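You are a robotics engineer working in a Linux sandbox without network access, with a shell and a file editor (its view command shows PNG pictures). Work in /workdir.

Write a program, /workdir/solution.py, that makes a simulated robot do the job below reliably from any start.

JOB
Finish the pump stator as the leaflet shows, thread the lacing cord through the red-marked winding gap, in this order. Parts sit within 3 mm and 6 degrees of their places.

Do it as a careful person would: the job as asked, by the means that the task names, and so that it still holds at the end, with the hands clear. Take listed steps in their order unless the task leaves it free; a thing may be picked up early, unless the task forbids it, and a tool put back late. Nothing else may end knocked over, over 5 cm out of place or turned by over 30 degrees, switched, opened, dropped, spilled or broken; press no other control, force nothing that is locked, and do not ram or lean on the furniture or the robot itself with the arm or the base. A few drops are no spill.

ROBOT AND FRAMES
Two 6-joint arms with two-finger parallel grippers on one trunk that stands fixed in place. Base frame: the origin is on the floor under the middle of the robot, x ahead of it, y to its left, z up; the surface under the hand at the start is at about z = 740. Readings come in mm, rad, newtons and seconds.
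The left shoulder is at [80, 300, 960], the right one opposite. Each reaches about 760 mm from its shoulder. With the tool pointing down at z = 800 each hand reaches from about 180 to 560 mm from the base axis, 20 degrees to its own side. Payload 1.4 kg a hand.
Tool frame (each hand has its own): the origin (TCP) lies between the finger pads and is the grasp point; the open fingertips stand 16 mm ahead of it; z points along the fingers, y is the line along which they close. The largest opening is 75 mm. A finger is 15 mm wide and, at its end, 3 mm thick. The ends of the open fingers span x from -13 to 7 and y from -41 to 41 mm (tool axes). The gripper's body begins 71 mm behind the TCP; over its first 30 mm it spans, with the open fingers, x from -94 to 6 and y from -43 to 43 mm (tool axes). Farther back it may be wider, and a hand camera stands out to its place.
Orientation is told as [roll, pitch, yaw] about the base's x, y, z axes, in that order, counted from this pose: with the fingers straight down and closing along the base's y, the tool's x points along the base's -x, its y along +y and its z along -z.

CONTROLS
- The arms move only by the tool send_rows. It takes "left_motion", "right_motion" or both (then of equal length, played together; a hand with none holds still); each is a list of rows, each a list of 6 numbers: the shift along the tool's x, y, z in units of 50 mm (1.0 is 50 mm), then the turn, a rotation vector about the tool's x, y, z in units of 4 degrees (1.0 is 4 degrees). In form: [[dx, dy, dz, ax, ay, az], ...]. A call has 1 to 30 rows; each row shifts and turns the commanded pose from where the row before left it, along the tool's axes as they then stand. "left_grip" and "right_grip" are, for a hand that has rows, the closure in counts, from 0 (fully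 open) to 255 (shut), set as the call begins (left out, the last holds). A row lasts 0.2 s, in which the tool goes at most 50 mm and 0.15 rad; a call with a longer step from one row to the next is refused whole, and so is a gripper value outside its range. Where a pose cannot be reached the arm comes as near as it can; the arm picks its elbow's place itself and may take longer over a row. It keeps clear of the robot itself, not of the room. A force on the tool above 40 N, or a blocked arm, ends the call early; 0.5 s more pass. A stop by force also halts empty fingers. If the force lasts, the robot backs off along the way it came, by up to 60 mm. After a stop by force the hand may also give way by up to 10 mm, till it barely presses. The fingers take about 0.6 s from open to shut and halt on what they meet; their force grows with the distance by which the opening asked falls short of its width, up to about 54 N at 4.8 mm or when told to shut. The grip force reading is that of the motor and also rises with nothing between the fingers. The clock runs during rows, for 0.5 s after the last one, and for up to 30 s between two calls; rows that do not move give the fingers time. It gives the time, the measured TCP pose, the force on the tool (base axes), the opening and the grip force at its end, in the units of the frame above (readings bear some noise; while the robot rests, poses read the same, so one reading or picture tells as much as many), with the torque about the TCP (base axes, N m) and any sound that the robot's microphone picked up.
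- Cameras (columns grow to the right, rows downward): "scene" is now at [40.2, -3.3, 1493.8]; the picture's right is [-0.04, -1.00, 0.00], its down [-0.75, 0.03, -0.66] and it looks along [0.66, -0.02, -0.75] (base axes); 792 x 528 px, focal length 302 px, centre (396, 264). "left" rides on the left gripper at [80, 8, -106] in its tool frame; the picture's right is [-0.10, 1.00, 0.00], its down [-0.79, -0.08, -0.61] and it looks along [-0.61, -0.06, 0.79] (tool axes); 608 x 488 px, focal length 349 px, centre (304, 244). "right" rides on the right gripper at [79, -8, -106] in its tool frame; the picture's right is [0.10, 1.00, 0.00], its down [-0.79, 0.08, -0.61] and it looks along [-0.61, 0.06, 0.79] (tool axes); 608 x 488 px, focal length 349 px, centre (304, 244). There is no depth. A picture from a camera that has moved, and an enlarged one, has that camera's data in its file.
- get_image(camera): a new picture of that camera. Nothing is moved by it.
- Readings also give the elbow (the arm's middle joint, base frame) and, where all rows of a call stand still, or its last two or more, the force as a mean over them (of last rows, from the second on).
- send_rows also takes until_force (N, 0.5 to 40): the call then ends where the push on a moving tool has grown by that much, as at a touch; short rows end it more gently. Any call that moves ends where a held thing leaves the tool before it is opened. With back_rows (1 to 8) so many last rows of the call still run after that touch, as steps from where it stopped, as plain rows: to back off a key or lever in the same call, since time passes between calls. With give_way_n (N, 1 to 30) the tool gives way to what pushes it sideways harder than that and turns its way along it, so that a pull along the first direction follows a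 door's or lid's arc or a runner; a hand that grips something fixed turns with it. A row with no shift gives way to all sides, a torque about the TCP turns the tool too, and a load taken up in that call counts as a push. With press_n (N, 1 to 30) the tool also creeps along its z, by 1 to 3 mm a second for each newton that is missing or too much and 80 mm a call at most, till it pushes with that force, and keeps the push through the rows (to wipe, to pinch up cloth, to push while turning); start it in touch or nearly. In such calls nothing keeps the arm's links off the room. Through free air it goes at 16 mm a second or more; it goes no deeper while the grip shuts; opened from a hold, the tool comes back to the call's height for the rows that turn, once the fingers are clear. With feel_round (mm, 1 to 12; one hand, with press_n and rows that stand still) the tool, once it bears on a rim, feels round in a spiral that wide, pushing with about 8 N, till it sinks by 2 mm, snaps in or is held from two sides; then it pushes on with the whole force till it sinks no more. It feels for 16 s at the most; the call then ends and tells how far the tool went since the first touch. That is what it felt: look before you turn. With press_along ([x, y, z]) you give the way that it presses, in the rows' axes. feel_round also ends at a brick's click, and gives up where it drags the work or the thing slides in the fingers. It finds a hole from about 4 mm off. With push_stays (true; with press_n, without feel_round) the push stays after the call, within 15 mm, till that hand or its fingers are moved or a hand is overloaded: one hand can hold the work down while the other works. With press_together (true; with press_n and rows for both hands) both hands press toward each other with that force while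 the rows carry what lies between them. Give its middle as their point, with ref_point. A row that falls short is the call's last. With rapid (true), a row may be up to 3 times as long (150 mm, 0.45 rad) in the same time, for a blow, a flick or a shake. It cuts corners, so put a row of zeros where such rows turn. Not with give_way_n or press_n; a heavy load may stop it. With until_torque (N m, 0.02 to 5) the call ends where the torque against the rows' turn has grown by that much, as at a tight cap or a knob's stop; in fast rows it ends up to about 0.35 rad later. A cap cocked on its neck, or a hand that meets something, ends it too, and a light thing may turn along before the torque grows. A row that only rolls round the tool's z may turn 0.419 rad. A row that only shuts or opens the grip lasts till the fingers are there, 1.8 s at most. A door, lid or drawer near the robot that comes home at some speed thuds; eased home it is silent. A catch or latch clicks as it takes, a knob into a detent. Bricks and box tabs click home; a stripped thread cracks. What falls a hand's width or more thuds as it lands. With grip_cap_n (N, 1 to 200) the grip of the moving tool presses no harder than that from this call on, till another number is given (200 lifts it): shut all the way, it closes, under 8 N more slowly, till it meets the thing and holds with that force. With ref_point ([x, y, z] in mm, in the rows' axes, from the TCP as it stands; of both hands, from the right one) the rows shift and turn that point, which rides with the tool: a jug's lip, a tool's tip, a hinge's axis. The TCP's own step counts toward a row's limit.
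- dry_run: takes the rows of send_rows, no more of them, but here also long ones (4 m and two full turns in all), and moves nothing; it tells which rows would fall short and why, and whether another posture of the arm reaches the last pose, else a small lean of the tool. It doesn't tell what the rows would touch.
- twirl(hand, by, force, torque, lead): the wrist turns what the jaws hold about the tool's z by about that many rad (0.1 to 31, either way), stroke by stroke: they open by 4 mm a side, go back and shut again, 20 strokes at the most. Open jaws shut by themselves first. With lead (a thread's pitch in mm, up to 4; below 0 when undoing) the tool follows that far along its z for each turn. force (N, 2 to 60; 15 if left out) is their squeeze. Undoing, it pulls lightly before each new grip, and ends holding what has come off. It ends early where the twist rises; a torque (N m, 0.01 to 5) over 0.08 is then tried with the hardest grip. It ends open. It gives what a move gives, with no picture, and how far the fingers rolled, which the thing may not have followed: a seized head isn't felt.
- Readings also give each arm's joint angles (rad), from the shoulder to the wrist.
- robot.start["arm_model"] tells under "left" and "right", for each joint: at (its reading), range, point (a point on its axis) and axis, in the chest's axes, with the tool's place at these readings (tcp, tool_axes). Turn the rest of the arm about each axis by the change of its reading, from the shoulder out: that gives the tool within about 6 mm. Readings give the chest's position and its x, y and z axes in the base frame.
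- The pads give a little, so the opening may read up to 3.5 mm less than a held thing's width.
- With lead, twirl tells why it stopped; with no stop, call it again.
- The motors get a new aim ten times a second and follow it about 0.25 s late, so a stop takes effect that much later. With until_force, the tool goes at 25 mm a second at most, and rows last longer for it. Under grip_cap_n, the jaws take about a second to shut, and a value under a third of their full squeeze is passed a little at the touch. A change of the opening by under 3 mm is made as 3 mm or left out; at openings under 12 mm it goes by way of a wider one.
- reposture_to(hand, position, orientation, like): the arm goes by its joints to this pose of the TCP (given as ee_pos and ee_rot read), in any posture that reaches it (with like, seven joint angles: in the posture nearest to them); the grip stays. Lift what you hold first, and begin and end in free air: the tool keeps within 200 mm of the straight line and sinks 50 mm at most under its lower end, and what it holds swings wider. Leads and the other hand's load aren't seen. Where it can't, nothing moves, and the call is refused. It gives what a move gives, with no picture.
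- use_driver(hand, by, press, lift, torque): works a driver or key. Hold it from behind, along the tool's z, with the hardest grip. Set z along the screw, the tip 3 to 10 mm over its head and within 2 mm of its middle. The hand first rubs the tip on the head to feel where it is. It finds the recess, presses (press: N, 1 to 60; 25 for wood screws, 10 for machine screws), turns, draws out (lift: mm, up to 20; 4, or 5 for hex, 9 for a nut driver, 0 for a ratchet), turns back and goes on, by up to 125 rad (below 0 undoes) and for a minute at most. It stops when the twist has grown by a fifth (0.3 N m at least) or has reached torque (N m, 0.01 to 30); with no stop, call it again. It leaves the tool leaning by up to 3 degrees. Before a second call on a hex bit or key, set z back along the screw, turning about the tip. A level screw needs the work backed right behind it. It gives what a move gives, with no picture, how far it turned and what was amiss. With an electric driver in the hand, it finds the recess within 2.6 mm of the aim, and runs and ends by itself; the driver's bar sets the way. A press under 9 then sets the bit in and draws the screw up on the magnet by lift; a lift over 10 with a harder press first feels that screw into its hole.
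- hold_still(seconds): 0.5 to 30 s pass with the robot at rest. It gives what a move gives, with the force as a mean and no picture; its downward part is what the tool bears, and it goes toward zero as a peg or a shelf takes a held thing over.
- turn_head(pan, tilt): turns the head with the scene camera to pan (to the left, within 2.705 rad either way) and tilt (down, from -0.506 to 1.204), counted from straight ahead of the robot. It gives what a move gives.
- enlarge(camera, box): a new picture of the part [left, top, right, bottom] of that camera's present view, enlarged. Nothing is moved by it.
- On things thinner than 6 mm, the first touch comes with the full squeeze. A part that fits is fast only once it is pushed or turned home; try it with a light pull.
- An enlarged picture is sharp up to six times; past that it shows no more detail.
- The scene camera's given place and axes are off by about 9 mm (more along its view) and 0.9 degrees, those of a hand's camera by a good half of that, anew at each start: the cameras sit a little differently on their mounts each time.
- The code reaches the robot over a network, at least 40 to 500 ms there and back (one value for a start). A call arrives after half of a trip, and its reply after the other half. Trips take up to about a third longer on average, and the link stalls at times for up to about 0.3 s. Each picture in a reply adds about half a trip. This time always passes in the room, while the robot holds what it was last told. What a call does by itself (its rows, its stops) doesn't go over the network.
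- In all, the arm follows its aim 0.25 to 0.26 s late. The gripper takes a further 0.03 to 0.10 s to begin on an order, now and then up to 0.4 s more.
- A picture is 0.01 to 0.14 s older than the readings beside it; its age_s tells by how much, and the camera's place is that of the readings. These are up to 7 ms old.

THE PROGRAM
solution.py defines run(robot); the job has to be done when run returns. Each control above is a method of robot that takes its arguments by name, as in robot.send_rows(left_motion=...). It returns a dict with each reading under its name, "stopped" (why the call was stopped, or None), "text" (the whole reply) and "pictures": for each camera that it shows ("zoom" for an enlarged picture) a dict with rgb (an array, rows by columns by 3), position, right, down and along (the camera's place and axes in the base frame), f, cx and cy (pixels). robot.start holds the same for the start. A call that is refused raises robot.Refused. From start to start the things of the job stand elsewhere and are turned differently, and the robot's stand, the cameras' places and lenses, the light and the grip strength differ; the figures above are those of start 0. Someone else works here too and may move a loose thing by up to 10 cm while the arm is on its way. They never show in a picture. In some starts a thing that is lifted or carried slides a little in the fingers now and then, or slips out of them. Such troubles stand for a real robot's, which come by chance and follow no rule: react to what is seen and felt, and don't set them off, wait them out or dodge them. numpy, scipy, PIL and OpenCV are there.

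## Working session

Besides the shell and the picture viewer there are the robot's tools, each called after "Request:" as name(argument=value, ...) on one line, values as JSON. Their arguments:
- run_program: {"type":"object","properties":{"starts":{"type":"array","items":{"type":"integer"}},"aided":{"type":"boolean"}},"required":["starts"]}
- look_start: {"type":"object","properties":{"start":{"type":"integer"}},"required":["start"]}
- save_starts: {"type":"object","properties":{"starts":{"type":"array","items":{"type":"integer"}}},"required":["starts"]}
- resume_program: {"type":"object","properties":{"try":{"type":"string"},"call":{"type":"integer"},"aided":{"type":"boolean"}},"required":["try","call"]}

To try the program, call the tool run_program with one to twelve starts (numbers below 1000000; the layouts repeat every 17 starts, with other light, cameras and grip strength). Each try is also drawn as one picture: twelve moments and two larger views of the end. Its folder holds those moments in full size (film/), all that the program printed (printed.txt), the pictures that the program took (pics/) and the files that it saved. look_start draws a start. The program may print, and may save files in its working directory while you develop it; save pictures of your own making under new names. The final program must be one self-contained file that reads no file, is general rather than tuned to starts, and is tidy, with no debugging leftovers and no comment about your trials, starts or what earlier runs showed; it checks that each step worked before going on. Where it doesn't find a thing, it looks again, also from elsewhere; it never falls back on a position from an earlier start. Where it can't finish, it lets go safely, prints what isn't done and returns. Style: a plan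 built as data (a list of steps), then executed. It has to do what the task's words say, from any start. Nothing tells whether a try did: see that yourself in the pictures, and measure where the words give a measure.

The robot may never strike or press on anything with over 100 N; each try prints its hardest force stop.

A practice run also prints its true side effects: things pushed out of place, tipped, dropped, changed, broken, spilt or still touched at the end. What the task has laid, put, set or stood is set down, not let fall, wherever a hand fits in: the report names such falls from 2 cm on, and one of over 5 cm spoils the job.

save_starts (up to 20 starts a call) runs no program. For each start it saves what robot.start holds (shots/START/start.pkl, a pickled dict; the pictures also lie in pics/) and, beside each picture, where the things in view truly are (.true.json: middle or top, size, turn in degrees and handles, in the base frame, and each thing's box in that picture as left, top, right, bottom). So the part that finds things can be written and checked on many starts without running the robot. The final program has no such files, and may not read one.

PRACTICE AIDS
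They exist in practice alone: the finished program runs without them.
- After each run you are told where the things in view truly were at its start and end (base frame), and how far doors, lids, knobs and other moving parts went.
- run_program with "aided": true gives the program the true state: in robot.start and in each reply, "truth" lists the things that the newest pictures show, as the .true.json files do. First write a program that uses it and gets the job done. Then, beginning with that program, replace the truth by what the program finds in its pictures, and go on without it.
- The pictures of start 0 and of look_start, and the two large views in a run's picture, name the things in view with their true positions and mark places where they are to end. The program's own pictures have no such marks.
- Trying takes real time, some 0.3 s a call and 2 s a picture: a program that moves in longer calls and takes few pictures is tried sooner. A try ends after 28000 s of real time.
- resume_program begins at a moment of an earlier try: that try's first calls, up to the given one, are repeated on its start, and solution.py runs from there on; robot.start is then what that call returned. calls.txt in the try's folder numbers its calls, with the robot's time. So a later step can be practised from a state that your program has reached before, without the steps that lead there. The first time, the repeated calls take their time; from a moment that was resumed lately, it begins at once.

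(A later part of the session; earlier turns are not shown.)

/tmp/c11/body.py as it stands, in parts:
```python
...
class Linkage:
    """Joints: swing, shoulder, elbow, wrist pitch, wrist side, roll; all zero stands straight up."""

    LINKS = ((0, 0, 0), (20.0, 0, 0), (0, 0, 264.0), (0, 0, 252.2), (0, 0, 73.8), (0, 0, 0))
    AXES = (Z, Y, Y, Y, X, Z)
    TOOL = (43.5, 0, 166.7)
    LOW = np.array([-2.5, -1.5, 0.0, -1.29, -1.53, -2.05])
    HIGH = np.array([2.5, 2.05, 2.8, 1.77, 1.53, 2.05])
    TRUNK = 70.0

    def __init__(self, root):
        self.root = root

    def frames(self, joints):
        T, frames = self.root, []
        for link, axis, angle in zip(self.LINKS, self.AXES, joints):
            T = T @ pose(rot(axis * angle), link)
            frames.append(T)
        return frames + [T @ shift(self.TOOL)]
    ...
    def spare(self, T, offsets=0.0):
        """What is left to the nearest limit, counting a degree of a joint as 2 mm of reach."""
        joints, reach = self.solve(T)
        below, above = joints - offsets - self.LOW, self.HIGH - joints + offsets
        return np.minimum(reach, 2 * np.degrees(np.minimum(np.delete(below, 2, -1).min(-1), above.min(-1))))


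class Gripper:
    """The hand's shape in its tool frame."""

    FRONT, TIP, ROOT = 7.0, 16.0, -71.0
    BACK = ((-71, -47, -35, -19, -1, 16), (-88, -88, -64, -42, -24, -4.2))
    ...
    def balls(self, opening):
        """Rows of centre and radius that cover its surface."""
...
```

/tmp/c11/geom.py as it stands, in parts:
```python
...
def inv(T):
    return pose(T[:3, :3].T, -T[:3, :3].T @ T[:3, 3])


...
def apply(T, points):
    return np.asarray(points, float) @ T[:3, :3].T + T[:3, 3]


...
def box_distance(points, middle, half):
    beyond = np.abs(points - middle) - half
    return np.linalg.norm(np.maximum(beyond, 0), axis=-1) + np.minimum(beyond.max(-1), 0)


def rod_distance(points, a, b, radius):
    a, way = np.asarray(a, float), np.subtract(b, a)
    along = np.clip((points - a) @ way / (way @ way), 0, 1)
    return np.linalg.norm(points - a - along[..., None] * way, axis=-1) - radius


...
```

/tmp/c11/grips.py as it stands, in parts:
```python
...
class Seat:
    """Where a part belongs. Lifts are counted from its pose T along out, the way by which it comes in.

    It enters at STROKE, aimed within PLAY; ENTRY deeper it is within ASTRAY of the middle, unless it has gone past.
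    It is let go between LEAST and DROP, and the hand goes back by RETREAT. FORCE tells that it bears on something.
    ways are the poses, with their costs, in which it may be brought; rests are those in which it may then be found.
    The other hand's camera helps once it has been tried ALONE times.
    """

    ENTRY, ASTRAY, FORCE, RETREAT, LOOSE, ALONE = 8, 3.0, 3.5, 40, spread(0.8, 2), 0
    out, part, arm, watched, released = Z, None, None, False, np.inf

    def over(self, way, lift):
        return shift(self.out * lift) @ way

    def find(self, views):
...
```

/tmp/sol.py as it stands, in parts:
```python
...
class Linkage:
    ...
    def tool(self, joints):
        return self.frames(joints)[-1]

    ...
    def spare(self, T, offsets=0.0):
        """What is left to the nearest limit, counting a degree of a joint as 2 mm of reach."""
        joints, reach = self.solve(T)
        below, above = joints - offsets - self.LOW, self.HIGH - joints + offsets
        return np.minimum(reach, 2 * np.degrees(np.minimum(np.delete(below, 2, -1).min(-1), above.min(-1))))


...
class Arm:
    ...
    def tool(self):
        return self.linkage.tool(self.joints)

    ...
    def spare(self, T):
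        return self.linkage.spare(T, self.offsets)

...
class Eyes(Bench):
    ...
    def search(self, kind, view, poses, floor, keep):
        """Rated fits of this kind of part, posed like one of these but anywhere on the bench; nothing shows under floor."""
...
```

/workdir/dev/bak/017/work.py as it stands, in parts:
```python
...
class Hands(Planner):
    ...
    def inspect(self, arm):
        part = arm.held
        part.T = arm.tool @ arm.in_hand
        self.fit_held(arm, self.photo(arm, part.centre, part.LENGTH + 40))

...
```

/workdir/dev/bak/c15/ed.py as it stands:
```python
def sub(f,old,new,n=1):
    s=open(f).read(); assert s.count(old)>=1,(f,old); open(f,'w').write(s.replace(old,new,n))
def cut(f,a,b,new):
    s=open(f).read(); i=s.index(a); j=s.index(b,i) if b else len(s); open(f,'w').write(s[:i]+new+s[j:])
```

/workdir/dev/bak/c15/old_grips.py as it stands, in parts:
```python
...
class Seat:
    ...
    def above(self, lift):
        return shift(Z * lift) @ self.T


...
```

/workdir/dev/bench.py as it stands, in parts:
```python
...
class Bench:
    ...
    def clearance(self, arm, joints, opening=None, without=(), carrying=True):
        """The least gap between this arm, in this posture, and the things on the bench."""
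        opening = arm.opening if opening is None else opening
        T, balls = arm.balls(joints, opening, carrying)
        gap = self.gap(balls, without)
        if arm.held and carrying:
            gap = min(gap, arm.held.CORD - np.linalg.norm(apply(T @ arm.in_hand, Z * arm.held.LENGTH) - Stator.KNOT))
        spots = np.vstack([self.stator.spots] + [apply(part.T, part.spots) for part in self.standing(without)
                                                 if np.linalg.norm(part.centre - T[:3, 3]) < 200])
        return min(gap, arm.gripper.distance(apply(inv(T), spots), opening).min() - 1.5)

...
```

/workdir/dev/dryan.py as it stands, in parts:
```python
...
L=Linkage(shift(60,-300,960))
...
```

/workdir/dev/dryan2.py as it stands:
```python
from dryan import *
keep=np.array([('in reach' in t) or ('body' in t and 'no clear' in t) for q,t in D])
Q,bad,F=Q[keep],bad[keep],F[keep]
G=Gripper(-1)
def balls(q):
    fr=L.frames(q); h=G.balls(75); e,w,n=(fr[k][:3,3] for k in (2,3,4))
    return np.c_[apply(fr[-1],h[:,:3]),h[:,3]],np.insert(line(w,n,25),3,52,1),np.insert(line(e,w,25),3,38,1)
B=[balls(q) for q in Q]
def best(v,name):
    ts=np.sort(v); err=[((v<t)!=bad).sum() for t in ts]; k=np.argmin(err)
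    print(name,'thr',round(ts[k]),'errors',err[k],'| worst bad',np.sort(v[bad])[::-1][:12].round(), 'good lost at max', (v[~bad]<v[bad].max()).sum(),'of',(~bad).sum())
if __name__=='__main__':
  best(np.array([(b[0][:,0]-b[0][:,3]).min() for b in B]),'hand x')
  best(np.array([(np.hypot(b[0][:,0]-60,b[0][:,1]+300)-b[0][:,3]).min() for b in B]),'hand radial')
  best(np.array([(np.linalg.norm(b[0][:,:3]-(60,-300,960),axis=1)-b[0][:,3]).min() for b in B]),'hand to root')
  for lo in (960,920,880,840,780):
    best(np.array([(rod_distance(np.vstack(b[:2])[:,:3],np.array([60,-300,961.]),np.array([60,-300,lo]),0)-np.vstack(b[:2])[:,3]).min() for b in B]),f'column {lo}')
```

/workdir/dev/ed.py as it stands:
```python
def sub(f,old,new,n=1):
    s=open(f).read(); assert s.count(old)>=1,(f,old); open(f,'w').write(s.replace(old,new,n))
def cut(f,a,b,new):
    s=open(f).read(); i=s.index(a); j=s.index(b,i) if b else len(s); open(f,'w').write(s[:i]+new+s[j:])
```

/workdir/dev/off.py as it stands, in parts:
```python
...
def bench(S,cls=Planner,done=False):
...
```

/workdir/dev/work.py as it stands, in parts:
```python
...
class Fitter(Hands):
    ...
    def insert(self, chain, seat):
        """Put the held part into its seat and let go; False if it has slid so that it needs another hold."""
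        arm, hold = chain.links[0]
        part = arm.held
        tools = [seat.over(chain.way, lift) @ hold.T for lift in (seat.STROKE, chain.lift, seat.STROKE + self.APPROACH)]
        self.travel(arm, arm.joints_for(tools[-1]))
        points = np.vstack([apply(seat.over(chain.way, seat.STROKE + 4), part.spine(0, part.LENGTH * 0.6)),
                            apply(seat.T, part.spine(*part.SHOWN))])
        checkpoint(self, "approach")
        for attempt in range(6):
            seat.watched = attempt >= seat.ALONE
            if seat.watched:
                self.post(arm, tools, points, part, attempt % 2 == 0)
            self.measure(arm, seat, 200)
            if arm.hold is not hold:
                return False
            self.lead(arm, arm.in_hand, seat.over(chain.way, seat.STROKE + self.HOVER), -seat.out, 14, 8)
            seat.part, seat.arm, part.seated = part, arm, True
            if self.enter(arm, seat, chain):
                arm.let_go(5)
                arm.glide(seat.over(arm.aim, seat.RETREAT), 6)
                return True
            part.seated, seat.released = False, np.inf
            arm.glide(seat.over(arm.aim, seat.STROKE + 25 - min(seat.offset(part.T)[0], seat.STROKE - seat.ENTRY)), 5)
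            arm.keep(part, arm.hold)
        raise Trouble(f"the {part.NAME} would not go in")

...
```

View /tmp/s.png

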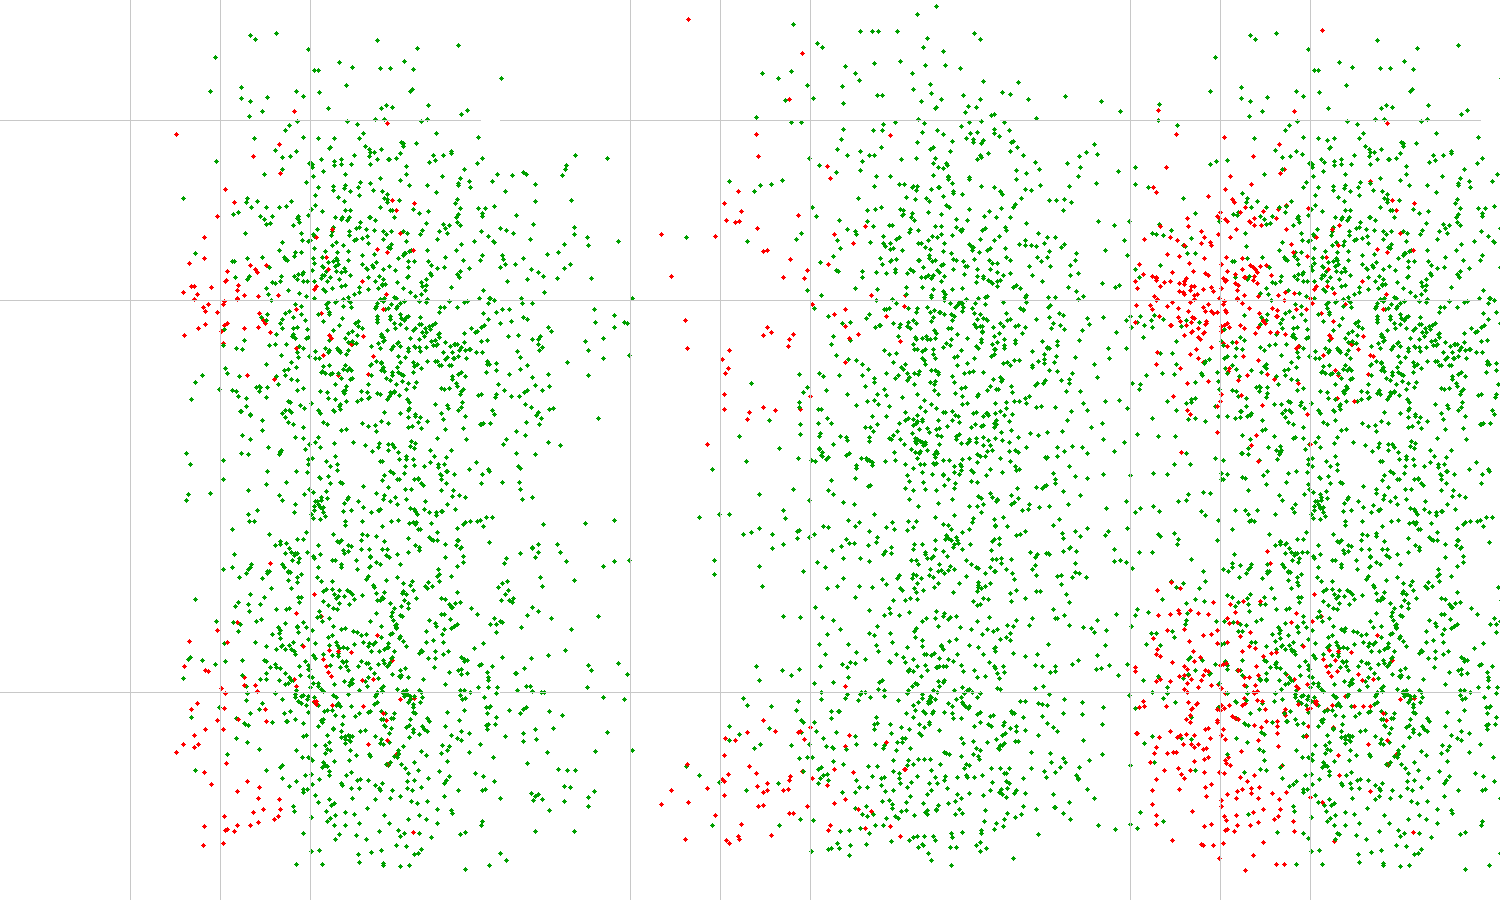

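```bash
cd /workdir/dev; cat > dryan3.py <<'E'
from dryan2 import *
from scipy.optimize import differential_evolution as de
N=max(len(np.vstack([b[0][::24],b[0][-40:],b[1]])) for b in B)
A=np.array([np.resize(np.vstack([b[0][:-40:24],b[0][-40:],b[1]]),(N,4)) for b in B]).astype(np.float32); P,R=A[...,:3],A[...,3]
m=(P[...,0]-R).min(1)<200; P,R,Q,F,bad=P[m],R[m],Q[m],F[m],bad[m]
def box(P,c,h):
    d=np.abs(P-np.float32(c))-np.float32(h); return np.linalg.norm(np.maximum(d,0),axis=-1)+np.minimum(d.max(-1),0)
def parts(p):
    cr,c1,bx,by,b0,b1=p
    return [(box(P,(60,-300,(800+c1)/2),(0,0,(c1-800)/2))-cr-R).min(1),(box(P,(0,0,(b0+b1)/2),(bx,by,(b1-b0)/2))-R).min(1)]
def loss(p):
    d=np.min(parts(p),0); return np.log1p(np.exp(np.clip(np.where(bad,d,-d)/4,-30,8))).sum()
if __name__=='__main__':
  r=de(loss,[(20,120),(900,1200),(60,180),(300,500),(600,820),(820,940)],maxiter=40,popsize=8,seed=1,polish=False,workers=-1,updating='deferred')
  print(r.x.round(),r.fun); ps=np.array(parts(r.x)); d=ps.min(0)
  print(((d<0)!=bad).sum(), np.bincount(ps.argmin(0)[bad&(d<0)]))
  for k in np.argsort(-d*bad)[:14]: print(ps[:,k].round(),np.degrees(Q[k]).round(),F[k][3].round(),F[k][4].round(),F[k][6].round(), round(L.spare(L.tool(Q[k]))))
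  print(np.sort(d[~bad])[:10])
E
timeout 550 ./py dryan3.py 2>&1 | tail -n +2 | cut -c1-300; sed -n '/def vantage/,/^    def [a-z_]*(self/p' eyes.py
```

```text
[ 62. 964. 162. 444. 623. 856.] 77.28376446522395
29 [ 89 166]
[17. 47.] [ 32.  20. 129.  94.  62.  26.] [ 266. -173.  993.] [ 210. -208.  959.] [ 195. -379.  949.] 15
[17. 33.] [ 49.  19. 139.  89.  70. -32.] [ 190. -150.  974.] [ 146. -201.  946.] [ 240. -344.  966.] 16
[ 16. 123.] [  7. -34. 133.  86.  77.  13.] [ 180. -286. 1140.] [ 174. -286. 1067.] [ 147. -451. 1024.] 21
[16.  8.] [ 19. -21. 154.  20. -59.  87.] [ 164. -264. 1035.] [ 196. -253.  969.] [161. -91. 924.] 13
[ 7. 13.] [ -9.  -0. 140.  77. -53. 102.] [ 238. -329. 1031.] [ 194. -322.  972.] [ 187. -160.  914.] 31
[ 6. 15.] [ -7. -33. 142.  66. -34. -52.] [ 174. -315. 1098.] [ 180. -316. 1024.] [ 175. -251.  865.] 36
[24.  6.] [-26. -30. 149.  41.  19. 109.] [ 158. -348. 1066.] [ 181. -359.  996.] [ 239. -404.  840.] 16
[5. 9.] [ 33.  -1. 150.  33.  60. -29.] [ 181. -222. 1007.] [ 179. -223.  933.] [ 229. -376.  870.] 20
[ 5. 27.] [-22.  18. 141.  96. -69. -20.] [ 237. -373.  976.] [ 171. -346.  957.] [ 153. -176.  978.] 11
[21.  5.] [ 17.  21. 118.  82.  -5.  61.] [ 329. -217. 1019.] [ 284. -231.  962.] [ 153. -218.  850.] 40
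[66.  5.] [ 30.  20. 110.  83.  -3. -15.] [ 323. -147. 1044.] [ 288. -168.  982.] [ 179. -233.  866.] 37
[30.  4.] [-14.  -5. 146.  49.  75. -53.] [ 211. -339. 1026.] [ 199. -336.  954.] [ 130. -493.  948.] 26
[ 3. 95.] [-25. -37. 118.  95.  -5. -52.] [ 159. -346. 1212.] [ 165. -348. 1139.] [ 146. -360.  968.] 14
[ 2. 56.] [ 43. -24. 144.  58.  63. -16.] [ 156. -210. 1078.] [ 159. -207. 1004.] [ 237. -346.  937.] 26
[-17.11 -13.31 -10.26  -9.99  -9.08  -8.27  -7.63  -5.94  -5.67  -5.66]
    def vantages(self, arm, point, elevations, distances, count=8000):
        """Camera poses and their joint angles, drawn at random, that show the point clear of the arm's own fingers."""
        def draw(*spans):
            return self.chance.uniform(*np.transpose(spans), (count, len(spans)))

        looks = Rotation.from_euler("ZYZ", draw((-180, 180), np.add(elevations, 90), (-180, 180)), degrees=True)
        cameras = np.tile(HERE, (count, 1, 1))
        cameras[:, :3, :3] = (looks * Rotation.from_euler("XY", draw((-22, -17), (-22, 22)), degrees=True)).as_matrix()
        cameras[:, :3, 3] = point - looks.apply(Z) * draw(distances)
        cameras = cameras[arm.spare(cameras @ inv(arm.mount)) > 12]
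        return cameras, arm.joints_for(cameras @ inv(arm.mount))

    def shown(self, arm, camera, points, target, other=None):
    def vantage(self, arm, points, target, cost, elevations, distances, others=(), stay=False):
        """A cheap posture that shows the points and keeps clear of the other arm in these postures, from farther off if need be."""
        cameras, postures = self.vantages(arm, points.mean(0), elevations, distances)
        if stay and np.linalg.norm(points.mean(0) - arm.camera[:3, 3]) < distances[1] + 30:
            cameras, postures = np.r_[[arm.camera], cameras], np.r_[[arm.told + arm.offsets], postures]
        options = []
        for k in np.argsort(cost(unit(points.mean(0) - cameras[:, :3, 3]), postures))[:1500]:
            if all(self.elbow_room(arm, postures[k], other) > 35 for other in others) and self.clearance(arm, postures[k], 25) > 18:
                options.append((self.shown(arm, cameras[k], points, target, *others[:1]) - len(options) / 200, k))
                if options[-1][0] > 0.85 or len(options) > 40:
                    break
        if not options and distances[1] < 350:
            return self.vantage(arm, points, target, cost, elevations, (distances[1], distances[1] + 150), others, stay)
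        if not options:
            log("no vantage", arm.name)
            raise Unreachable(f"the {arm.name} camera has no place to look from")
        log("vantage", arm.name, max(options)[0], len(options), cameras[max(options)[1]][:3, 3] - points.mean(0))
        return postures[max(options)[1]]

    def find_mount(self, arm):
```

```bash
cd /workdir/dev; ./py - <<'E'
from ed import *
sub('body.py','''    TRUNK = 70.0
''','''    TRUNK = 70.0
    FOOT, STAND = ((0, 0, -110), (0, 0, 5), 64), ((0, 0, -250), (102, 800, 146))
''')
sub('body.py','''        return np.minimum(reach, 2 * np.degrees(np.minimum(np.delete(below, 2, -1).min(-1), above.min(-1))))
''','''        return np.minimum(reach, 2 * np.degrees(np.minimum(np.delete(below, 2, -1).min(-1), above.min(-1))))

    def gap(self, balls):
        """From these balls to the arm's foot or the stand that it is on."""
        points = apply(inv(self.root), balls[:, :3])
        return (np.minimum(rod_distance(points, *self.FOOT), box_distance(points, *self.STAND)) - balls[:, 3]).min()
''')
sub('bench.py','''        """The least gap between this arm, in this posture, and the things on the bench."""''','''        """The least gap between this arm, in this posture, and its stand or the things on the bench."""''')
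sub('bench.py','''        gap = self.gap(balls, without)
''','''        gap = min(self.gap(balls, without), arm.linkage.gap(balls))
''')
E
grep -n "def rod_distance" -A8 geom.py; cd ../runs; for s in 219:5:6 204:6:7 207:7:8; do IFS=: read a b c <<<$s; echo == $s; awk "/===== $b /,/===== $c /" 050_start$a/log.txt | grep -E "held|watched|AT |ENTRY|RELEASE" | cut -c17-130 | head -32; done
```

```text
107:def rod_distance(points, a, b, radius):
108-    a, way = np.asarray(a, float), np.subtract(b, a)
109-    along = np.clip((points - a) @ way / (way @ way), 0, 1)
110-    return np.linalg.norm(points - a - along[..., None] * way, axis=-1) - radius
111-
112-
113-def line(a, b, step):
114-    return np.linspace(a, b, int(np.linalg.norm(np.subtract(b, a)) / step) + 2)
== 219:5:6
eld slot wedge 1.00 0.87 104 [-0.98  0.01  0.27 -0.1   0.27  0.38] [ov15]
eld slot wedge 0.98 0.81 102 [-0.36  0.24  0.17  0.14  0.08  0.27] [ov19]
atched 0.84 76 [-0.89 -1.12 -0.2   0.03  0.26 -2.82] [ov20]
eld slot wedge 0.88 0.79 69 [-0.45  0.37  0.38  0.22  0.1   0.04] [ov23]
atched 0.72 49 [-0.82 -1.44 -0.53  0.25 -0.1  -0.68] [ov24]
eld slot wedge 0.95 0.79 41 [-0.48  0.38  0.39  0.22  0.12  0.04] [ov27]
atched 0.81 42 [-0.59 -1.28 -0.2  -0.32  0.09  0.53] [ov28]
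T 3.62 [ 0.54 -0.55  0.  ] 
eld slot wedge 1.00 0.00 8 [-0.  0. -0.  0.  0.  0.] [ov31]
atched 0.87 33 [ 0.38 -0.55 -0.24  1.06 -0.74 -2.68] [ov32]
NTRY False -1.60 [ 4.   -0.26  0.  ] 
eld slot wedge 0.94 0.79 78 [ 0.57  0.4   0.4   0.27 -0.41  0.21] [ov36]
atched 0.86 69 [-1.69 -2.66 -0.52 -1.05  0.77 -1.73] [ov37]
eld slot wedge 0.89 0.79 75 [ 0.53  0.42  0.47  0.29 -0.41  0.17] [ov40]
atched 0.84 66 [-1.68 -2.62 -0.48 -0.85  0.5  -3.47] [ov41]
eld slot wedge 0.98 0.78 56 [-0.12  0.36  0.44  0.17 -0.09  0.13] [ov44]
atched 1.00 17 [ 1.4   3.01  0.81  0.26 -0.03 -0.29] [ov45]
T 5.94 [-1.08  4.11  0.  ] 
eld slot wedge 0.98 0.78 56 [-0.41  0.37  0.41  0.19  0.05  0.09] [ov48]
atched 0.65 33 [-0.28 -0.88 -0.58  0.99 -0.7   0.73] [ov49]
T 5.53 [0.52 0.39 0.  ] 
eld slot wedge 0.95 0.79 19 [ 0.17 -0.12  0.01 -0.08 -0.07 -0.  ] [ov52]
atched 1.00 14 [ 1.63  3.2   0.67  0.44 -0.1  -0.12] [ov53]
NTRY False -0.49 [5.49 0.53 0.  ] 
eld slot wedge 0.82 0.48 85 [ 0.1   0.32  0.34  0.19 -0.16  0.22] [ov56]
atched 0.84 74 [-1.35 -2.37 -0.04 -0.98  0.42 -1.79] [ov57]
eld slot wedge 0.81 0.46 84 [-0.02  0.35  0.41  0.22 -0.1   0.21] [ov60]
atched 0.92 80 [-0.79 -1.51  0.12 -0.62  0.07 -3.19] [ov61]
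held slot wedge 0.96 0.78 53 [-0.18  0.34  0.42  0.17 -0.06  0.11] [ov64]
watched 1.00 17 [ 1.47  3.17  0.83  0.29 -0.01 -0.3 ] [ov65]
AT 5.46 [-0.72  3.87  0.  ] 
held slot wedge 0.97 0.77 28 [-0.23  0.44  0.42  0.27 -0.04  0.11] [ov68]
== 204:6:7
held slot wedge 0.98 0.91 106 [-0.04  0.1   0.    0.26  0.01 -0.14] [ov80]
held slot wedge 0.99 0.91 105 [ 0.2  -0.02 -0.16  0.03 -0.06 -0.17] [ov84]
watched 1.00 96 [-0.43 -0.4  -0.02  0.27 -0.34  1.02] [ov85]
held slot wedge 0.83 0.91 90 [-0.04 -0.02 -0.12  0.05  0.09 -0.06] [ov88]
watched 0.65 51 [-0.31 -0.1   0.15 -0.08  0.17  0.23] [ov89]
held slot wedge 0.81 0.90 87 [ 0.01 -0.01 -0.13  0.06  0.04 -0.06] [ov92]
watched 0.71 55 [-0.35 -0.14  0.12 -0.05  0.11  0.11] [ov93]
AT 2.70 [-1.81 -1.66  0.  ] 
held slot wedge 0.76 0.74 81 [ 0.17 -0.08 -0.13 -0.02 -0.05 -0.13] [ov96]
watched 0.80 76 [-0.45 -0.19  0.09 -0.12  0.27  0.04] [ov97]
AT 9.02 [ 0.9  -1.27  0.  ] 
held slot wedge 0.79 0.74 84 [-0.03 -0.03 -0.12  0.04  0.07 -0.12] [ov100]
watched 0.72 68 [-0.21 -0.07  0.09  0.01  0.04  0.06] [ov101]
AT 7.80 [ 0.48 -0.17  0.  ] 
held slot wedge 0.76 0.82 70 [ 0.09  0.02 -0.02  0.03 -0.01 -0.01] [ov104]
watched 0.62 42 [-0.29 -0.17 -0.   -0.15  0.29 -0.11] [ov105]
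ENTRY False -1.27 [ 1.88 -0.53  0.  ] 
held slot wedge 0.85 0.77 92 [ 0.46 -0.07 -0.15 -0.02 -0.22 -0.03] [ov109]
watched 0.77 73 [-0.64 -0.33  0.1  -0.28  0.54  0.16] [ov110]
held slot wedge 0.78 0.74 84 [-0.16 -0.04 -0.13  0.03  0.17 -0.04] [ov113]
watched 0.72 68 [-0.26 -0.11  0.06 -0.12  0.23  0.1 ] [ov114]
held slot wedge 0.80 0.84 86 [-0.11 -0.04 -0.14  0.03  0.13 -0.05] [ov117]
watched 0.68 65 [-0.19 -0.09  0.03 -0.06  0.11  0.09] [ov118]
AT 5.02 [0.39 0.8  0.  ] 
held slot wedge 0.68 0.81 44 [ 0.16 -0.04 -0.01 -0.03 -0.07 -0.05] [ov121]
watched 0.31 16 [ 4.6   2.59  0.36  1.58 -3.04  0.35] [ov122]
ENTRY True -7.06 [ 0.52 -0.03  0.  ] 
held slot wedge 1.00 0.00 9 [-0.01  0.01 -0.03  0.01  0.01  0.  ] [ov125]
watched 0.72 33 [-0.05  0.02  0.01 -0.08  0.24 -0.19] [ov126]
RELEASE True ((34.14915040014232), ([0.61, 0.15, 0.  ])) 
== 207:7:8
held slot wedge 1.00 0.90 111 [-1.31 -0.22  0.25 -0.05  0.82 -0.11] [ov97]
held slot wedge 1.00 0.86 112 [-0.47 -0.27  0.09 -0.12  0.32 -0.08] [ov101]
watched 0.95 92 [-1.64 -0.41  0.37  0.18 -0.72 -1.26] [ov102]
held slot wedge 0.80 0.71 90 [-1.15 -0.27  0.23 -0.12  0.73 -0.09] [ov105]
watched 0.61 59 [-0.13  0.05  0.12  0.22 -1.14 -0.68] [ov106]
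held slot wedge 0.85 0.84 95 [-1.23 -0.31  0.23 -0.16  0.77 -0.12] [ov109]
watched 0.72 69 [ 0.02  0.08  0.09  0.22 -1.07 -0.47] [ov110]
AT 4.63 [0.29 1.99 0.  ] 
held slot wedge 0.84 0.85 94 [-1.1  -0.31  0.23 -0.15  0.69 -0.09] [ov113]
watched 0.64 61 [-0.37  0.04  0.2   0.25 -0.95 -0.44] [ov114]
AT 5.41 [0.59 1.94 0.  ] 
held slot wedge 0.86 0.87 95 [-1.13 -0.3   0.23 -0.13  0.71 -0.11] [ov117]
watched 0.61 59 [-0.34  0.01  0.16  0.24 -1.   -0.29] [ov118]
AT 4.90 [0.79 1.06 0.  ] 
held slot wedge 0.76 0.70 84 [-1.08 -0.25  0.25 -0.07  0.66 -0.14] [ov121]
watched 0.68 65 [-0.06 -0.    0.    0.22 -1.17 -0.24] [ov122]
AT 4.35 [ 1.07 -0.24  0.  ] 
held slot wedge 0.80 0.90 90 [-1.28 -0.24  0.21 -0.08  0.79 -0.12] [ov125]
watched 0.67 62 [ 0.12  0.07  0.04  0.18 -0.99 -0.39] [ov126]
AT 2.63 [-0.5  -0.34  0.  ] 
held slot wedge 0.68 0.84 59 [ 0.44 -0.09  0.03 -0.08 -0.21 -0.  ] [ov129]
watched 0.41 30 [-2.14 -0.41 -0.28  0.02  0.03 -0.25] [ov130]
ENTRY False -2.22 [2.73 0.22 0.  ] 
held slot wedge 0.82 0.79 92 [-0.45 -0.31  0.19 -0.16  0.29 -0.1 ] [ov134]
watched 0.56 50 [-1.09 -0.07  0.15  0.17 -0.49 -0.13] [ov135]
held slot wedge 0.82 0.79 92 [-1.32 -0.29  0.24 -0.12  0.82 -0.13] [ov138]
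watched 0.54 48 [-0.09  0.09  0.1   0.21 -0.94 -0.29] [ov139]
held slot wedge 0.84 0.90 93 [-1.31 -0.23  0.22 -0.04  0.81 -0.14] [ov142]
watched 0.60 55 [-0.51 -0.34 -0.67  0.09 -0.89 -0.13] [ov143]
AT 1.61 [-1.35 -0.26  0.  ] 
held slot wedge 0.77 0.67 86 [-1.05 -0.23  0.23 -0.04  0.65 -0.15] [ov146]
watched 0.58 52 [-0.53 -0.03  0.13  0.2  -0.65 -0.36] [ov147]
```

```bash
cd /workdir/runs; for s in 050:186:15 050:207:14 050:208:14 050:218:15 050:219:14 050:219:15 049:189:14 049:189:16 049:191:16 049:194:14 049:194:16 049:197:15; do IFS=: read r a b <<<$s; echo == $s; awk "/===== $b /,/===== $((b+1)) /" ${r}_start$a/log.txt > /tmp/x.txt; grep vantage /tmp/x.txt | sed -n 2p | cut -c17-100;  grep -E "watched|AT |ENTRY|RELEASE" /tmp/x.txt | grep -m1 -B3 "ENTRY False" | cut -c17-130; done
```

```text
== 050:186:15
 vantage left 0.40 41 [-261.48   80.91  100.07] 
 watched 0.83 53 [ 0.04 -0.5   0.76 -0.54  0.29  0.12] [ov430]
 AT 3.09 [ 0.   -1.28  0.  ] 
 watched 0.80 52 [ 0.11 -0.29  0.8  -0.28  0.2   0.06] [ov434]
 ENTRY False -0.13 [0.35 0.88 0.  ] 
== 050:207:14
 vantage left 0.39 22 [-214.91  199.16   78.88] 
 watched 1.00 63 [ 0.07  0.08 -0.34  0.21 -0.26  0.12] [ov435]
 AT 3.55 [-0.19  0.49  0.  ] 
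 watched 0.98 61 [ 1.01  0.7   0.33  0.34 -0.46  0.2 ] [ov439]
 ENTRY False -0.92 [0.63 0.39 0.  ] 
== 050:208:14
vantage left 0.41 27 [-234.17  162.85  136.72] 
watched 0.62 42 [ 0.21  0.31 -0.3   0.2  -0.15 -0.06] [ov309]
AT 4.86 [-0.16  0.18  0.  ] 
watched 0.65 44 [-0.37 -0.16 -0.39 -0.06  0.32 -0.01] [ov313]
ENTRY False -1.26 [0.49 0.75 0.  ] 
== 050:218:15
 vantage left 0.38 41 [-205.31  195.99  138.89] 
 watched 0.71 49 [-0.58 -0.98 -0.03 -1.27  0.74  0.02] [ov440]
 AT 7.20 [ 0.37 -0.04  0.  ] 
 watched 0.68 47 [-0.25 -0.46 -0.   -0.17  0.08  0.04] [ov444]
 ENTRY False -0.45 [1.2  0.35 0.  ] 
== 050:219:14
 vantage left 0.38 34 [-280.4    95.22  110.37] 
 watched 0.88 56 [-0.3  -0.15 -0.33 -0.45  0.52 -0.07] [ov448]
 AT 5.16 [-0.28  0.2   0.  ] 
 watched 0.82 55 [-0.46 -0.33 -0.35 -0.63  0.77 -0.04] [ov452]
 ENTRY False -1.34 [0.97 0.26 0.  ] 
== 050:219:15
 vantage left 0.38 41 [-171.99  143.86  123.16] 
 watched 0.95 60 [ 0.38  0.34  0.26 -0.22  0.09 -0.09] [ov506]
 AT 4.72 [-0.05 -0.63  0.  ] 
 watched 0.92 59 [-0.15 -0.58  0.2  -0.76  0.38 -0.05] [ov510]
 ENTRY False -0.55 [1.35 0.59 0.  ] 
== 049:189:14
vantage left 0.42 41 [-152.72  233.56   97.05] 
watched 0.82 54 [-0.19 -0.12 -0.09  0.47 -0.52 -0.05] [ov230]
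AT 4.74 [ 0.46 -0.48  0.  ] 
watched 0.89 59 [-0.08  0.08 -0.52 -0.03  0.14 -0.15] [ov234]
ENTRY False -1.48 [0.83 0.09 0.  ] 
== 049:189:16
vantage left 0.42 41 [-97.11 233.61  96.41] 
watched 1.00 69 [ 0.58  0.45 -0.17  0.53 -0.66 -0.03] [ov317]
AT 4.12 [0.19 0.24 0.  ] 
watched 1.00 68 [ 0.17 -0.19  0.8  -0.12  0.26  0.02] [ov321]
ENTRY False -0.78 [0.77 0.12 0.  ] 
== 049:191:16
vantage left 0.39 24 [-64.69 275.47 104.19] 
watched 1.00 67 [-0.36 -0.33  0.19 -0.41  0.54  0.09] [ov266]
AT 4.05 [-0.28  0.35  0.  ] 
watched 1.00 67 [ 0.09 -0.3   0.87 -0.09  0.19  0.12] [ov270]
ENTRY False -1.19 [1.01 0.04 0.  ] 
== 049:194:14
vantage right 0.42 41 [  20.56 -369.58  141.46] 
watched 0.99 67 [-0.29 -0.29 -0.21  0.11 -0.07  0.04] [ov219]
AT 4.15 [-0.15 -0.36  0.  ] 
watched 1.00 68 [-0.14 -0.13 -0.13 -0.01  0.12  0.01] [ov223]
ENTRY False -0.78 [0.6  0.72 0.  ] 
== 049:194:16
vantage right 0.38 5 [ -71.51 -280.63  111.05] 
watched 1.00 62 [-0.72  0.49  1.56  0.02 -0.7   0.22] [ov300]
AT 5.14 [0.05 0.26 0.  ] 
watched 1.00 66 [ 0.36  0.04  0.5   0.02 -0.29 -0.11] [ov304]
ENTRY False 0.10 [ 0.25 -1.31  0.  ] 
== 049:197:15
vantage left 0.42 41 [-140.42  228.99  124.46] 
watched 0.96 68 [-0.31 -0.4  -0.06 -0.54  0.33 -0.04] [ov253]
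AT 3.55 [-0.16 -0.15  0.  ] 
watched 0.96 68 [-0.24 -0.17 -0.2  -0.17  0.1  -0.02] [ov257]
ENTRY False -1.07 [0.77 0.64 0.  ] 
```

```bash
cd /workdir/dev; ./py - <<'E'
from ed import *
sub('work.py','seat.watched = attempt >= seat.ALONE','seat.watched = attempt >= seat.ALONE or self.inspect(arm).ends < 0.7')
sub('grips.py',"    The other hand's camera helps once it has been tried ALONE times.\n","    The other hand's camera helps once it has been tried ALONE times, or where its own doesn't show the part's ends.\n")
E
cat > looks.py <<'E'
import glob,re,sys,numpy as np,collections
np.set_printoptions(precision=2,suppress=True)
S=collections.defaultdict(list)
for f in sorted(glob.glob(f'/workdir/runs/{sys.argv[1]}_*/log.txt')):
    L=[];w=''
    for l in open(f):
        m=re.search(r' look (\w+) ([a-z ]+?) ([0-9.]+) (\d+) \[([^\]]*)\].*ov(\d+)',l)
        if m: L.append((m[2].split()[-1],float(m[3]),int(m[4]),np.array(m[5].split(),float)[:3],m[6]))
        if ' closing ' in l:
            a,b,c=L[-3:]; S[a[0]].append((a[1],b[1],c[1],np.linalg.norm(b[3]),np.linalg.norm(c[3])))
            if min(b[1],c[1])<0.55 or np.linalg.norm(c[3])>6: print(f[23:26],a[0],l.split()[4],*[f'{x[1]} {x[2]} {x[3]} ov{x[4]} |' for x in (a,b,c)])
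            L=[]
for k,v in S.items(): print(k,len(v),'p5',np.percentile(v,5,0),'med',np.median(v,0),'p95',np.percentile(v,95,0))
E
./py looks.py 050
```

```text
186 separator False 0.9 81 [-1.73 -1.38 -0.35] ov331 | 0.0 0 [0. 0. 0.] ov332 | 0.0 0 [0. 0. 0.] ov333 |
205 separator False 0.93 82 [-3.57 -0.01 -1.95] ov321 | 0.26 29 [-3.84 -1.97  2.4 ] ov322 | 0.31 30 [-3.63 -1.61  1.78] ov323 |
205 sleeve False 0.49 74 [-6.65 -1.43 -0.56] ov390 | 0.5 39 [ 0.9  -0.43  0.16] ov391 | 0.59 46 [-0.07  0.24  0.35] ov392 |
206 separator False 0.94 85 [-1.19  0.88 -0.86] ov315 | 0.49 45 [ 0.86  0.45 -0.53] ov316 | 0.47 48 [-2.39 -1.8   3.07] ov317 |
208 separator False 0.99 87 [-3.21  2.61 -1.71] ov264 | 0.0 0 [0. 0. 0.] ov265 | 0.0 0 [0. 0. 0.] ov266 |
208 sleeve False 0.97 105 [-6.37 -3.57 -2.85] ov376 | 0.51 39 [ 0.06  0.02 -0.65] ov377 | 0.57 43 [ 0.28  0.88 -0.7 ] ov378 |
210 separator False 0.99 87 [-0.71 -0.32 -1.67] ov308 | 0.0 0 [0. 0. 0.] ov309 | 0.0 0 [0. 0. 0.] ov310 |
211 bodkin False 0.82 139 [ 1.23 -1.1  -0.74] ov436 | 0.42 51 [-0.74 -0.01  0.38] ov437 | 0.35 41 [-0.13  0.01  0.1 ] ov438 |
215 separator False 0.97 87 [-0.96 -0.66 -0.91] ov303 | 0.45 44 [-1.12 -0.34  1.95] ov304 | 0.59 66 [ 0.01 -0.16  1.56] ov305 |
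215 sleeve False 0.66 69 [-7.04 -2.65 -3.59] ov371 | 0.65 17 [1.19 0.59 0.52] ov372 | 0.0 0 [ 0.64  0.09 -0.59] ov373 |
218 separator True 0.93 124 [-4.86 -4.51 -4.28] ov308 | 0.57 67 [ 1.53 -2.41  0.51] ov309 | 0.35 33 [ 1.57 -1.96  0.55] ov310 |
218 bodkin False 0.82 132 [ 1.89  0.33 -2.93] ov504 | 0.53 63 [-1.18  0.01  1.28] ov505 | 0.67 72 [-1.88  0.16  1.81] ov506 |
219 separator False 0.84 75 [ 2.83  1.11 -1.21] ov386 | 0.0 0 [0. 0. 0.] ov387 | 0.0 0 [0. 0. 0.] ov388 |
219 bodkin False 0.8 119 [ 0.53  1.11 -1.96] ov571 | 0.46 47 [-0.53 -0.29 -1.17] ov572 | 0.36 36 [-1.36 -0.51 -0.76] ov573 |
wedge 82 p5 [0.86 0.93 0.93 0.91 0.72] med [0.92 1.   1.   2.12 1.61] p95 [1.   1.   1.   4.08 2.83]
separator 45 p5 [0.9 0.  0.  0.  0. ] med [0.97 0.91 0.91 1.3  0.92] p95 [1.   1.   0.98 5.   3.75]
sleeve 36 p5 [0.73 0.57 0.58 0.96 0.43] med [0.91 0.88 0.93 2.52 1.34] p95 [0.98 1.   1.   6.38 4.69]
bodkin 13 p5 [0.7  0.44 0.36 0.75 0.2 ] med [0.82 0.81 0.69 1.32 0.48] p95 [0.95 0.91 0.88 1.78 2.1 ]
```

```bash
cd /workdir; rm -rf runs/050_*/{ov,cp,pics} runs/04[1-4]_*/{ov,cp,pics} runs/0[0-3]*/{ov,cp,pics,film} ; du -sh runs; echo '{"all":{"limit":9000,"light":1}}' > dev/drive.json; cat solution.py; cd dev; mkdir -p bak/c16; cp *.py bak/c16; ./py build.py /tmp/sol.py | grep -v ^unused; cp /tmp/sol.py bak/final_052.py
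```

```text
494M	runs
import sys
sys.path.insert(0,'/workdir/dev')
from drive import run
never used: []
self.? : []
long lines: [] lines 2561
```

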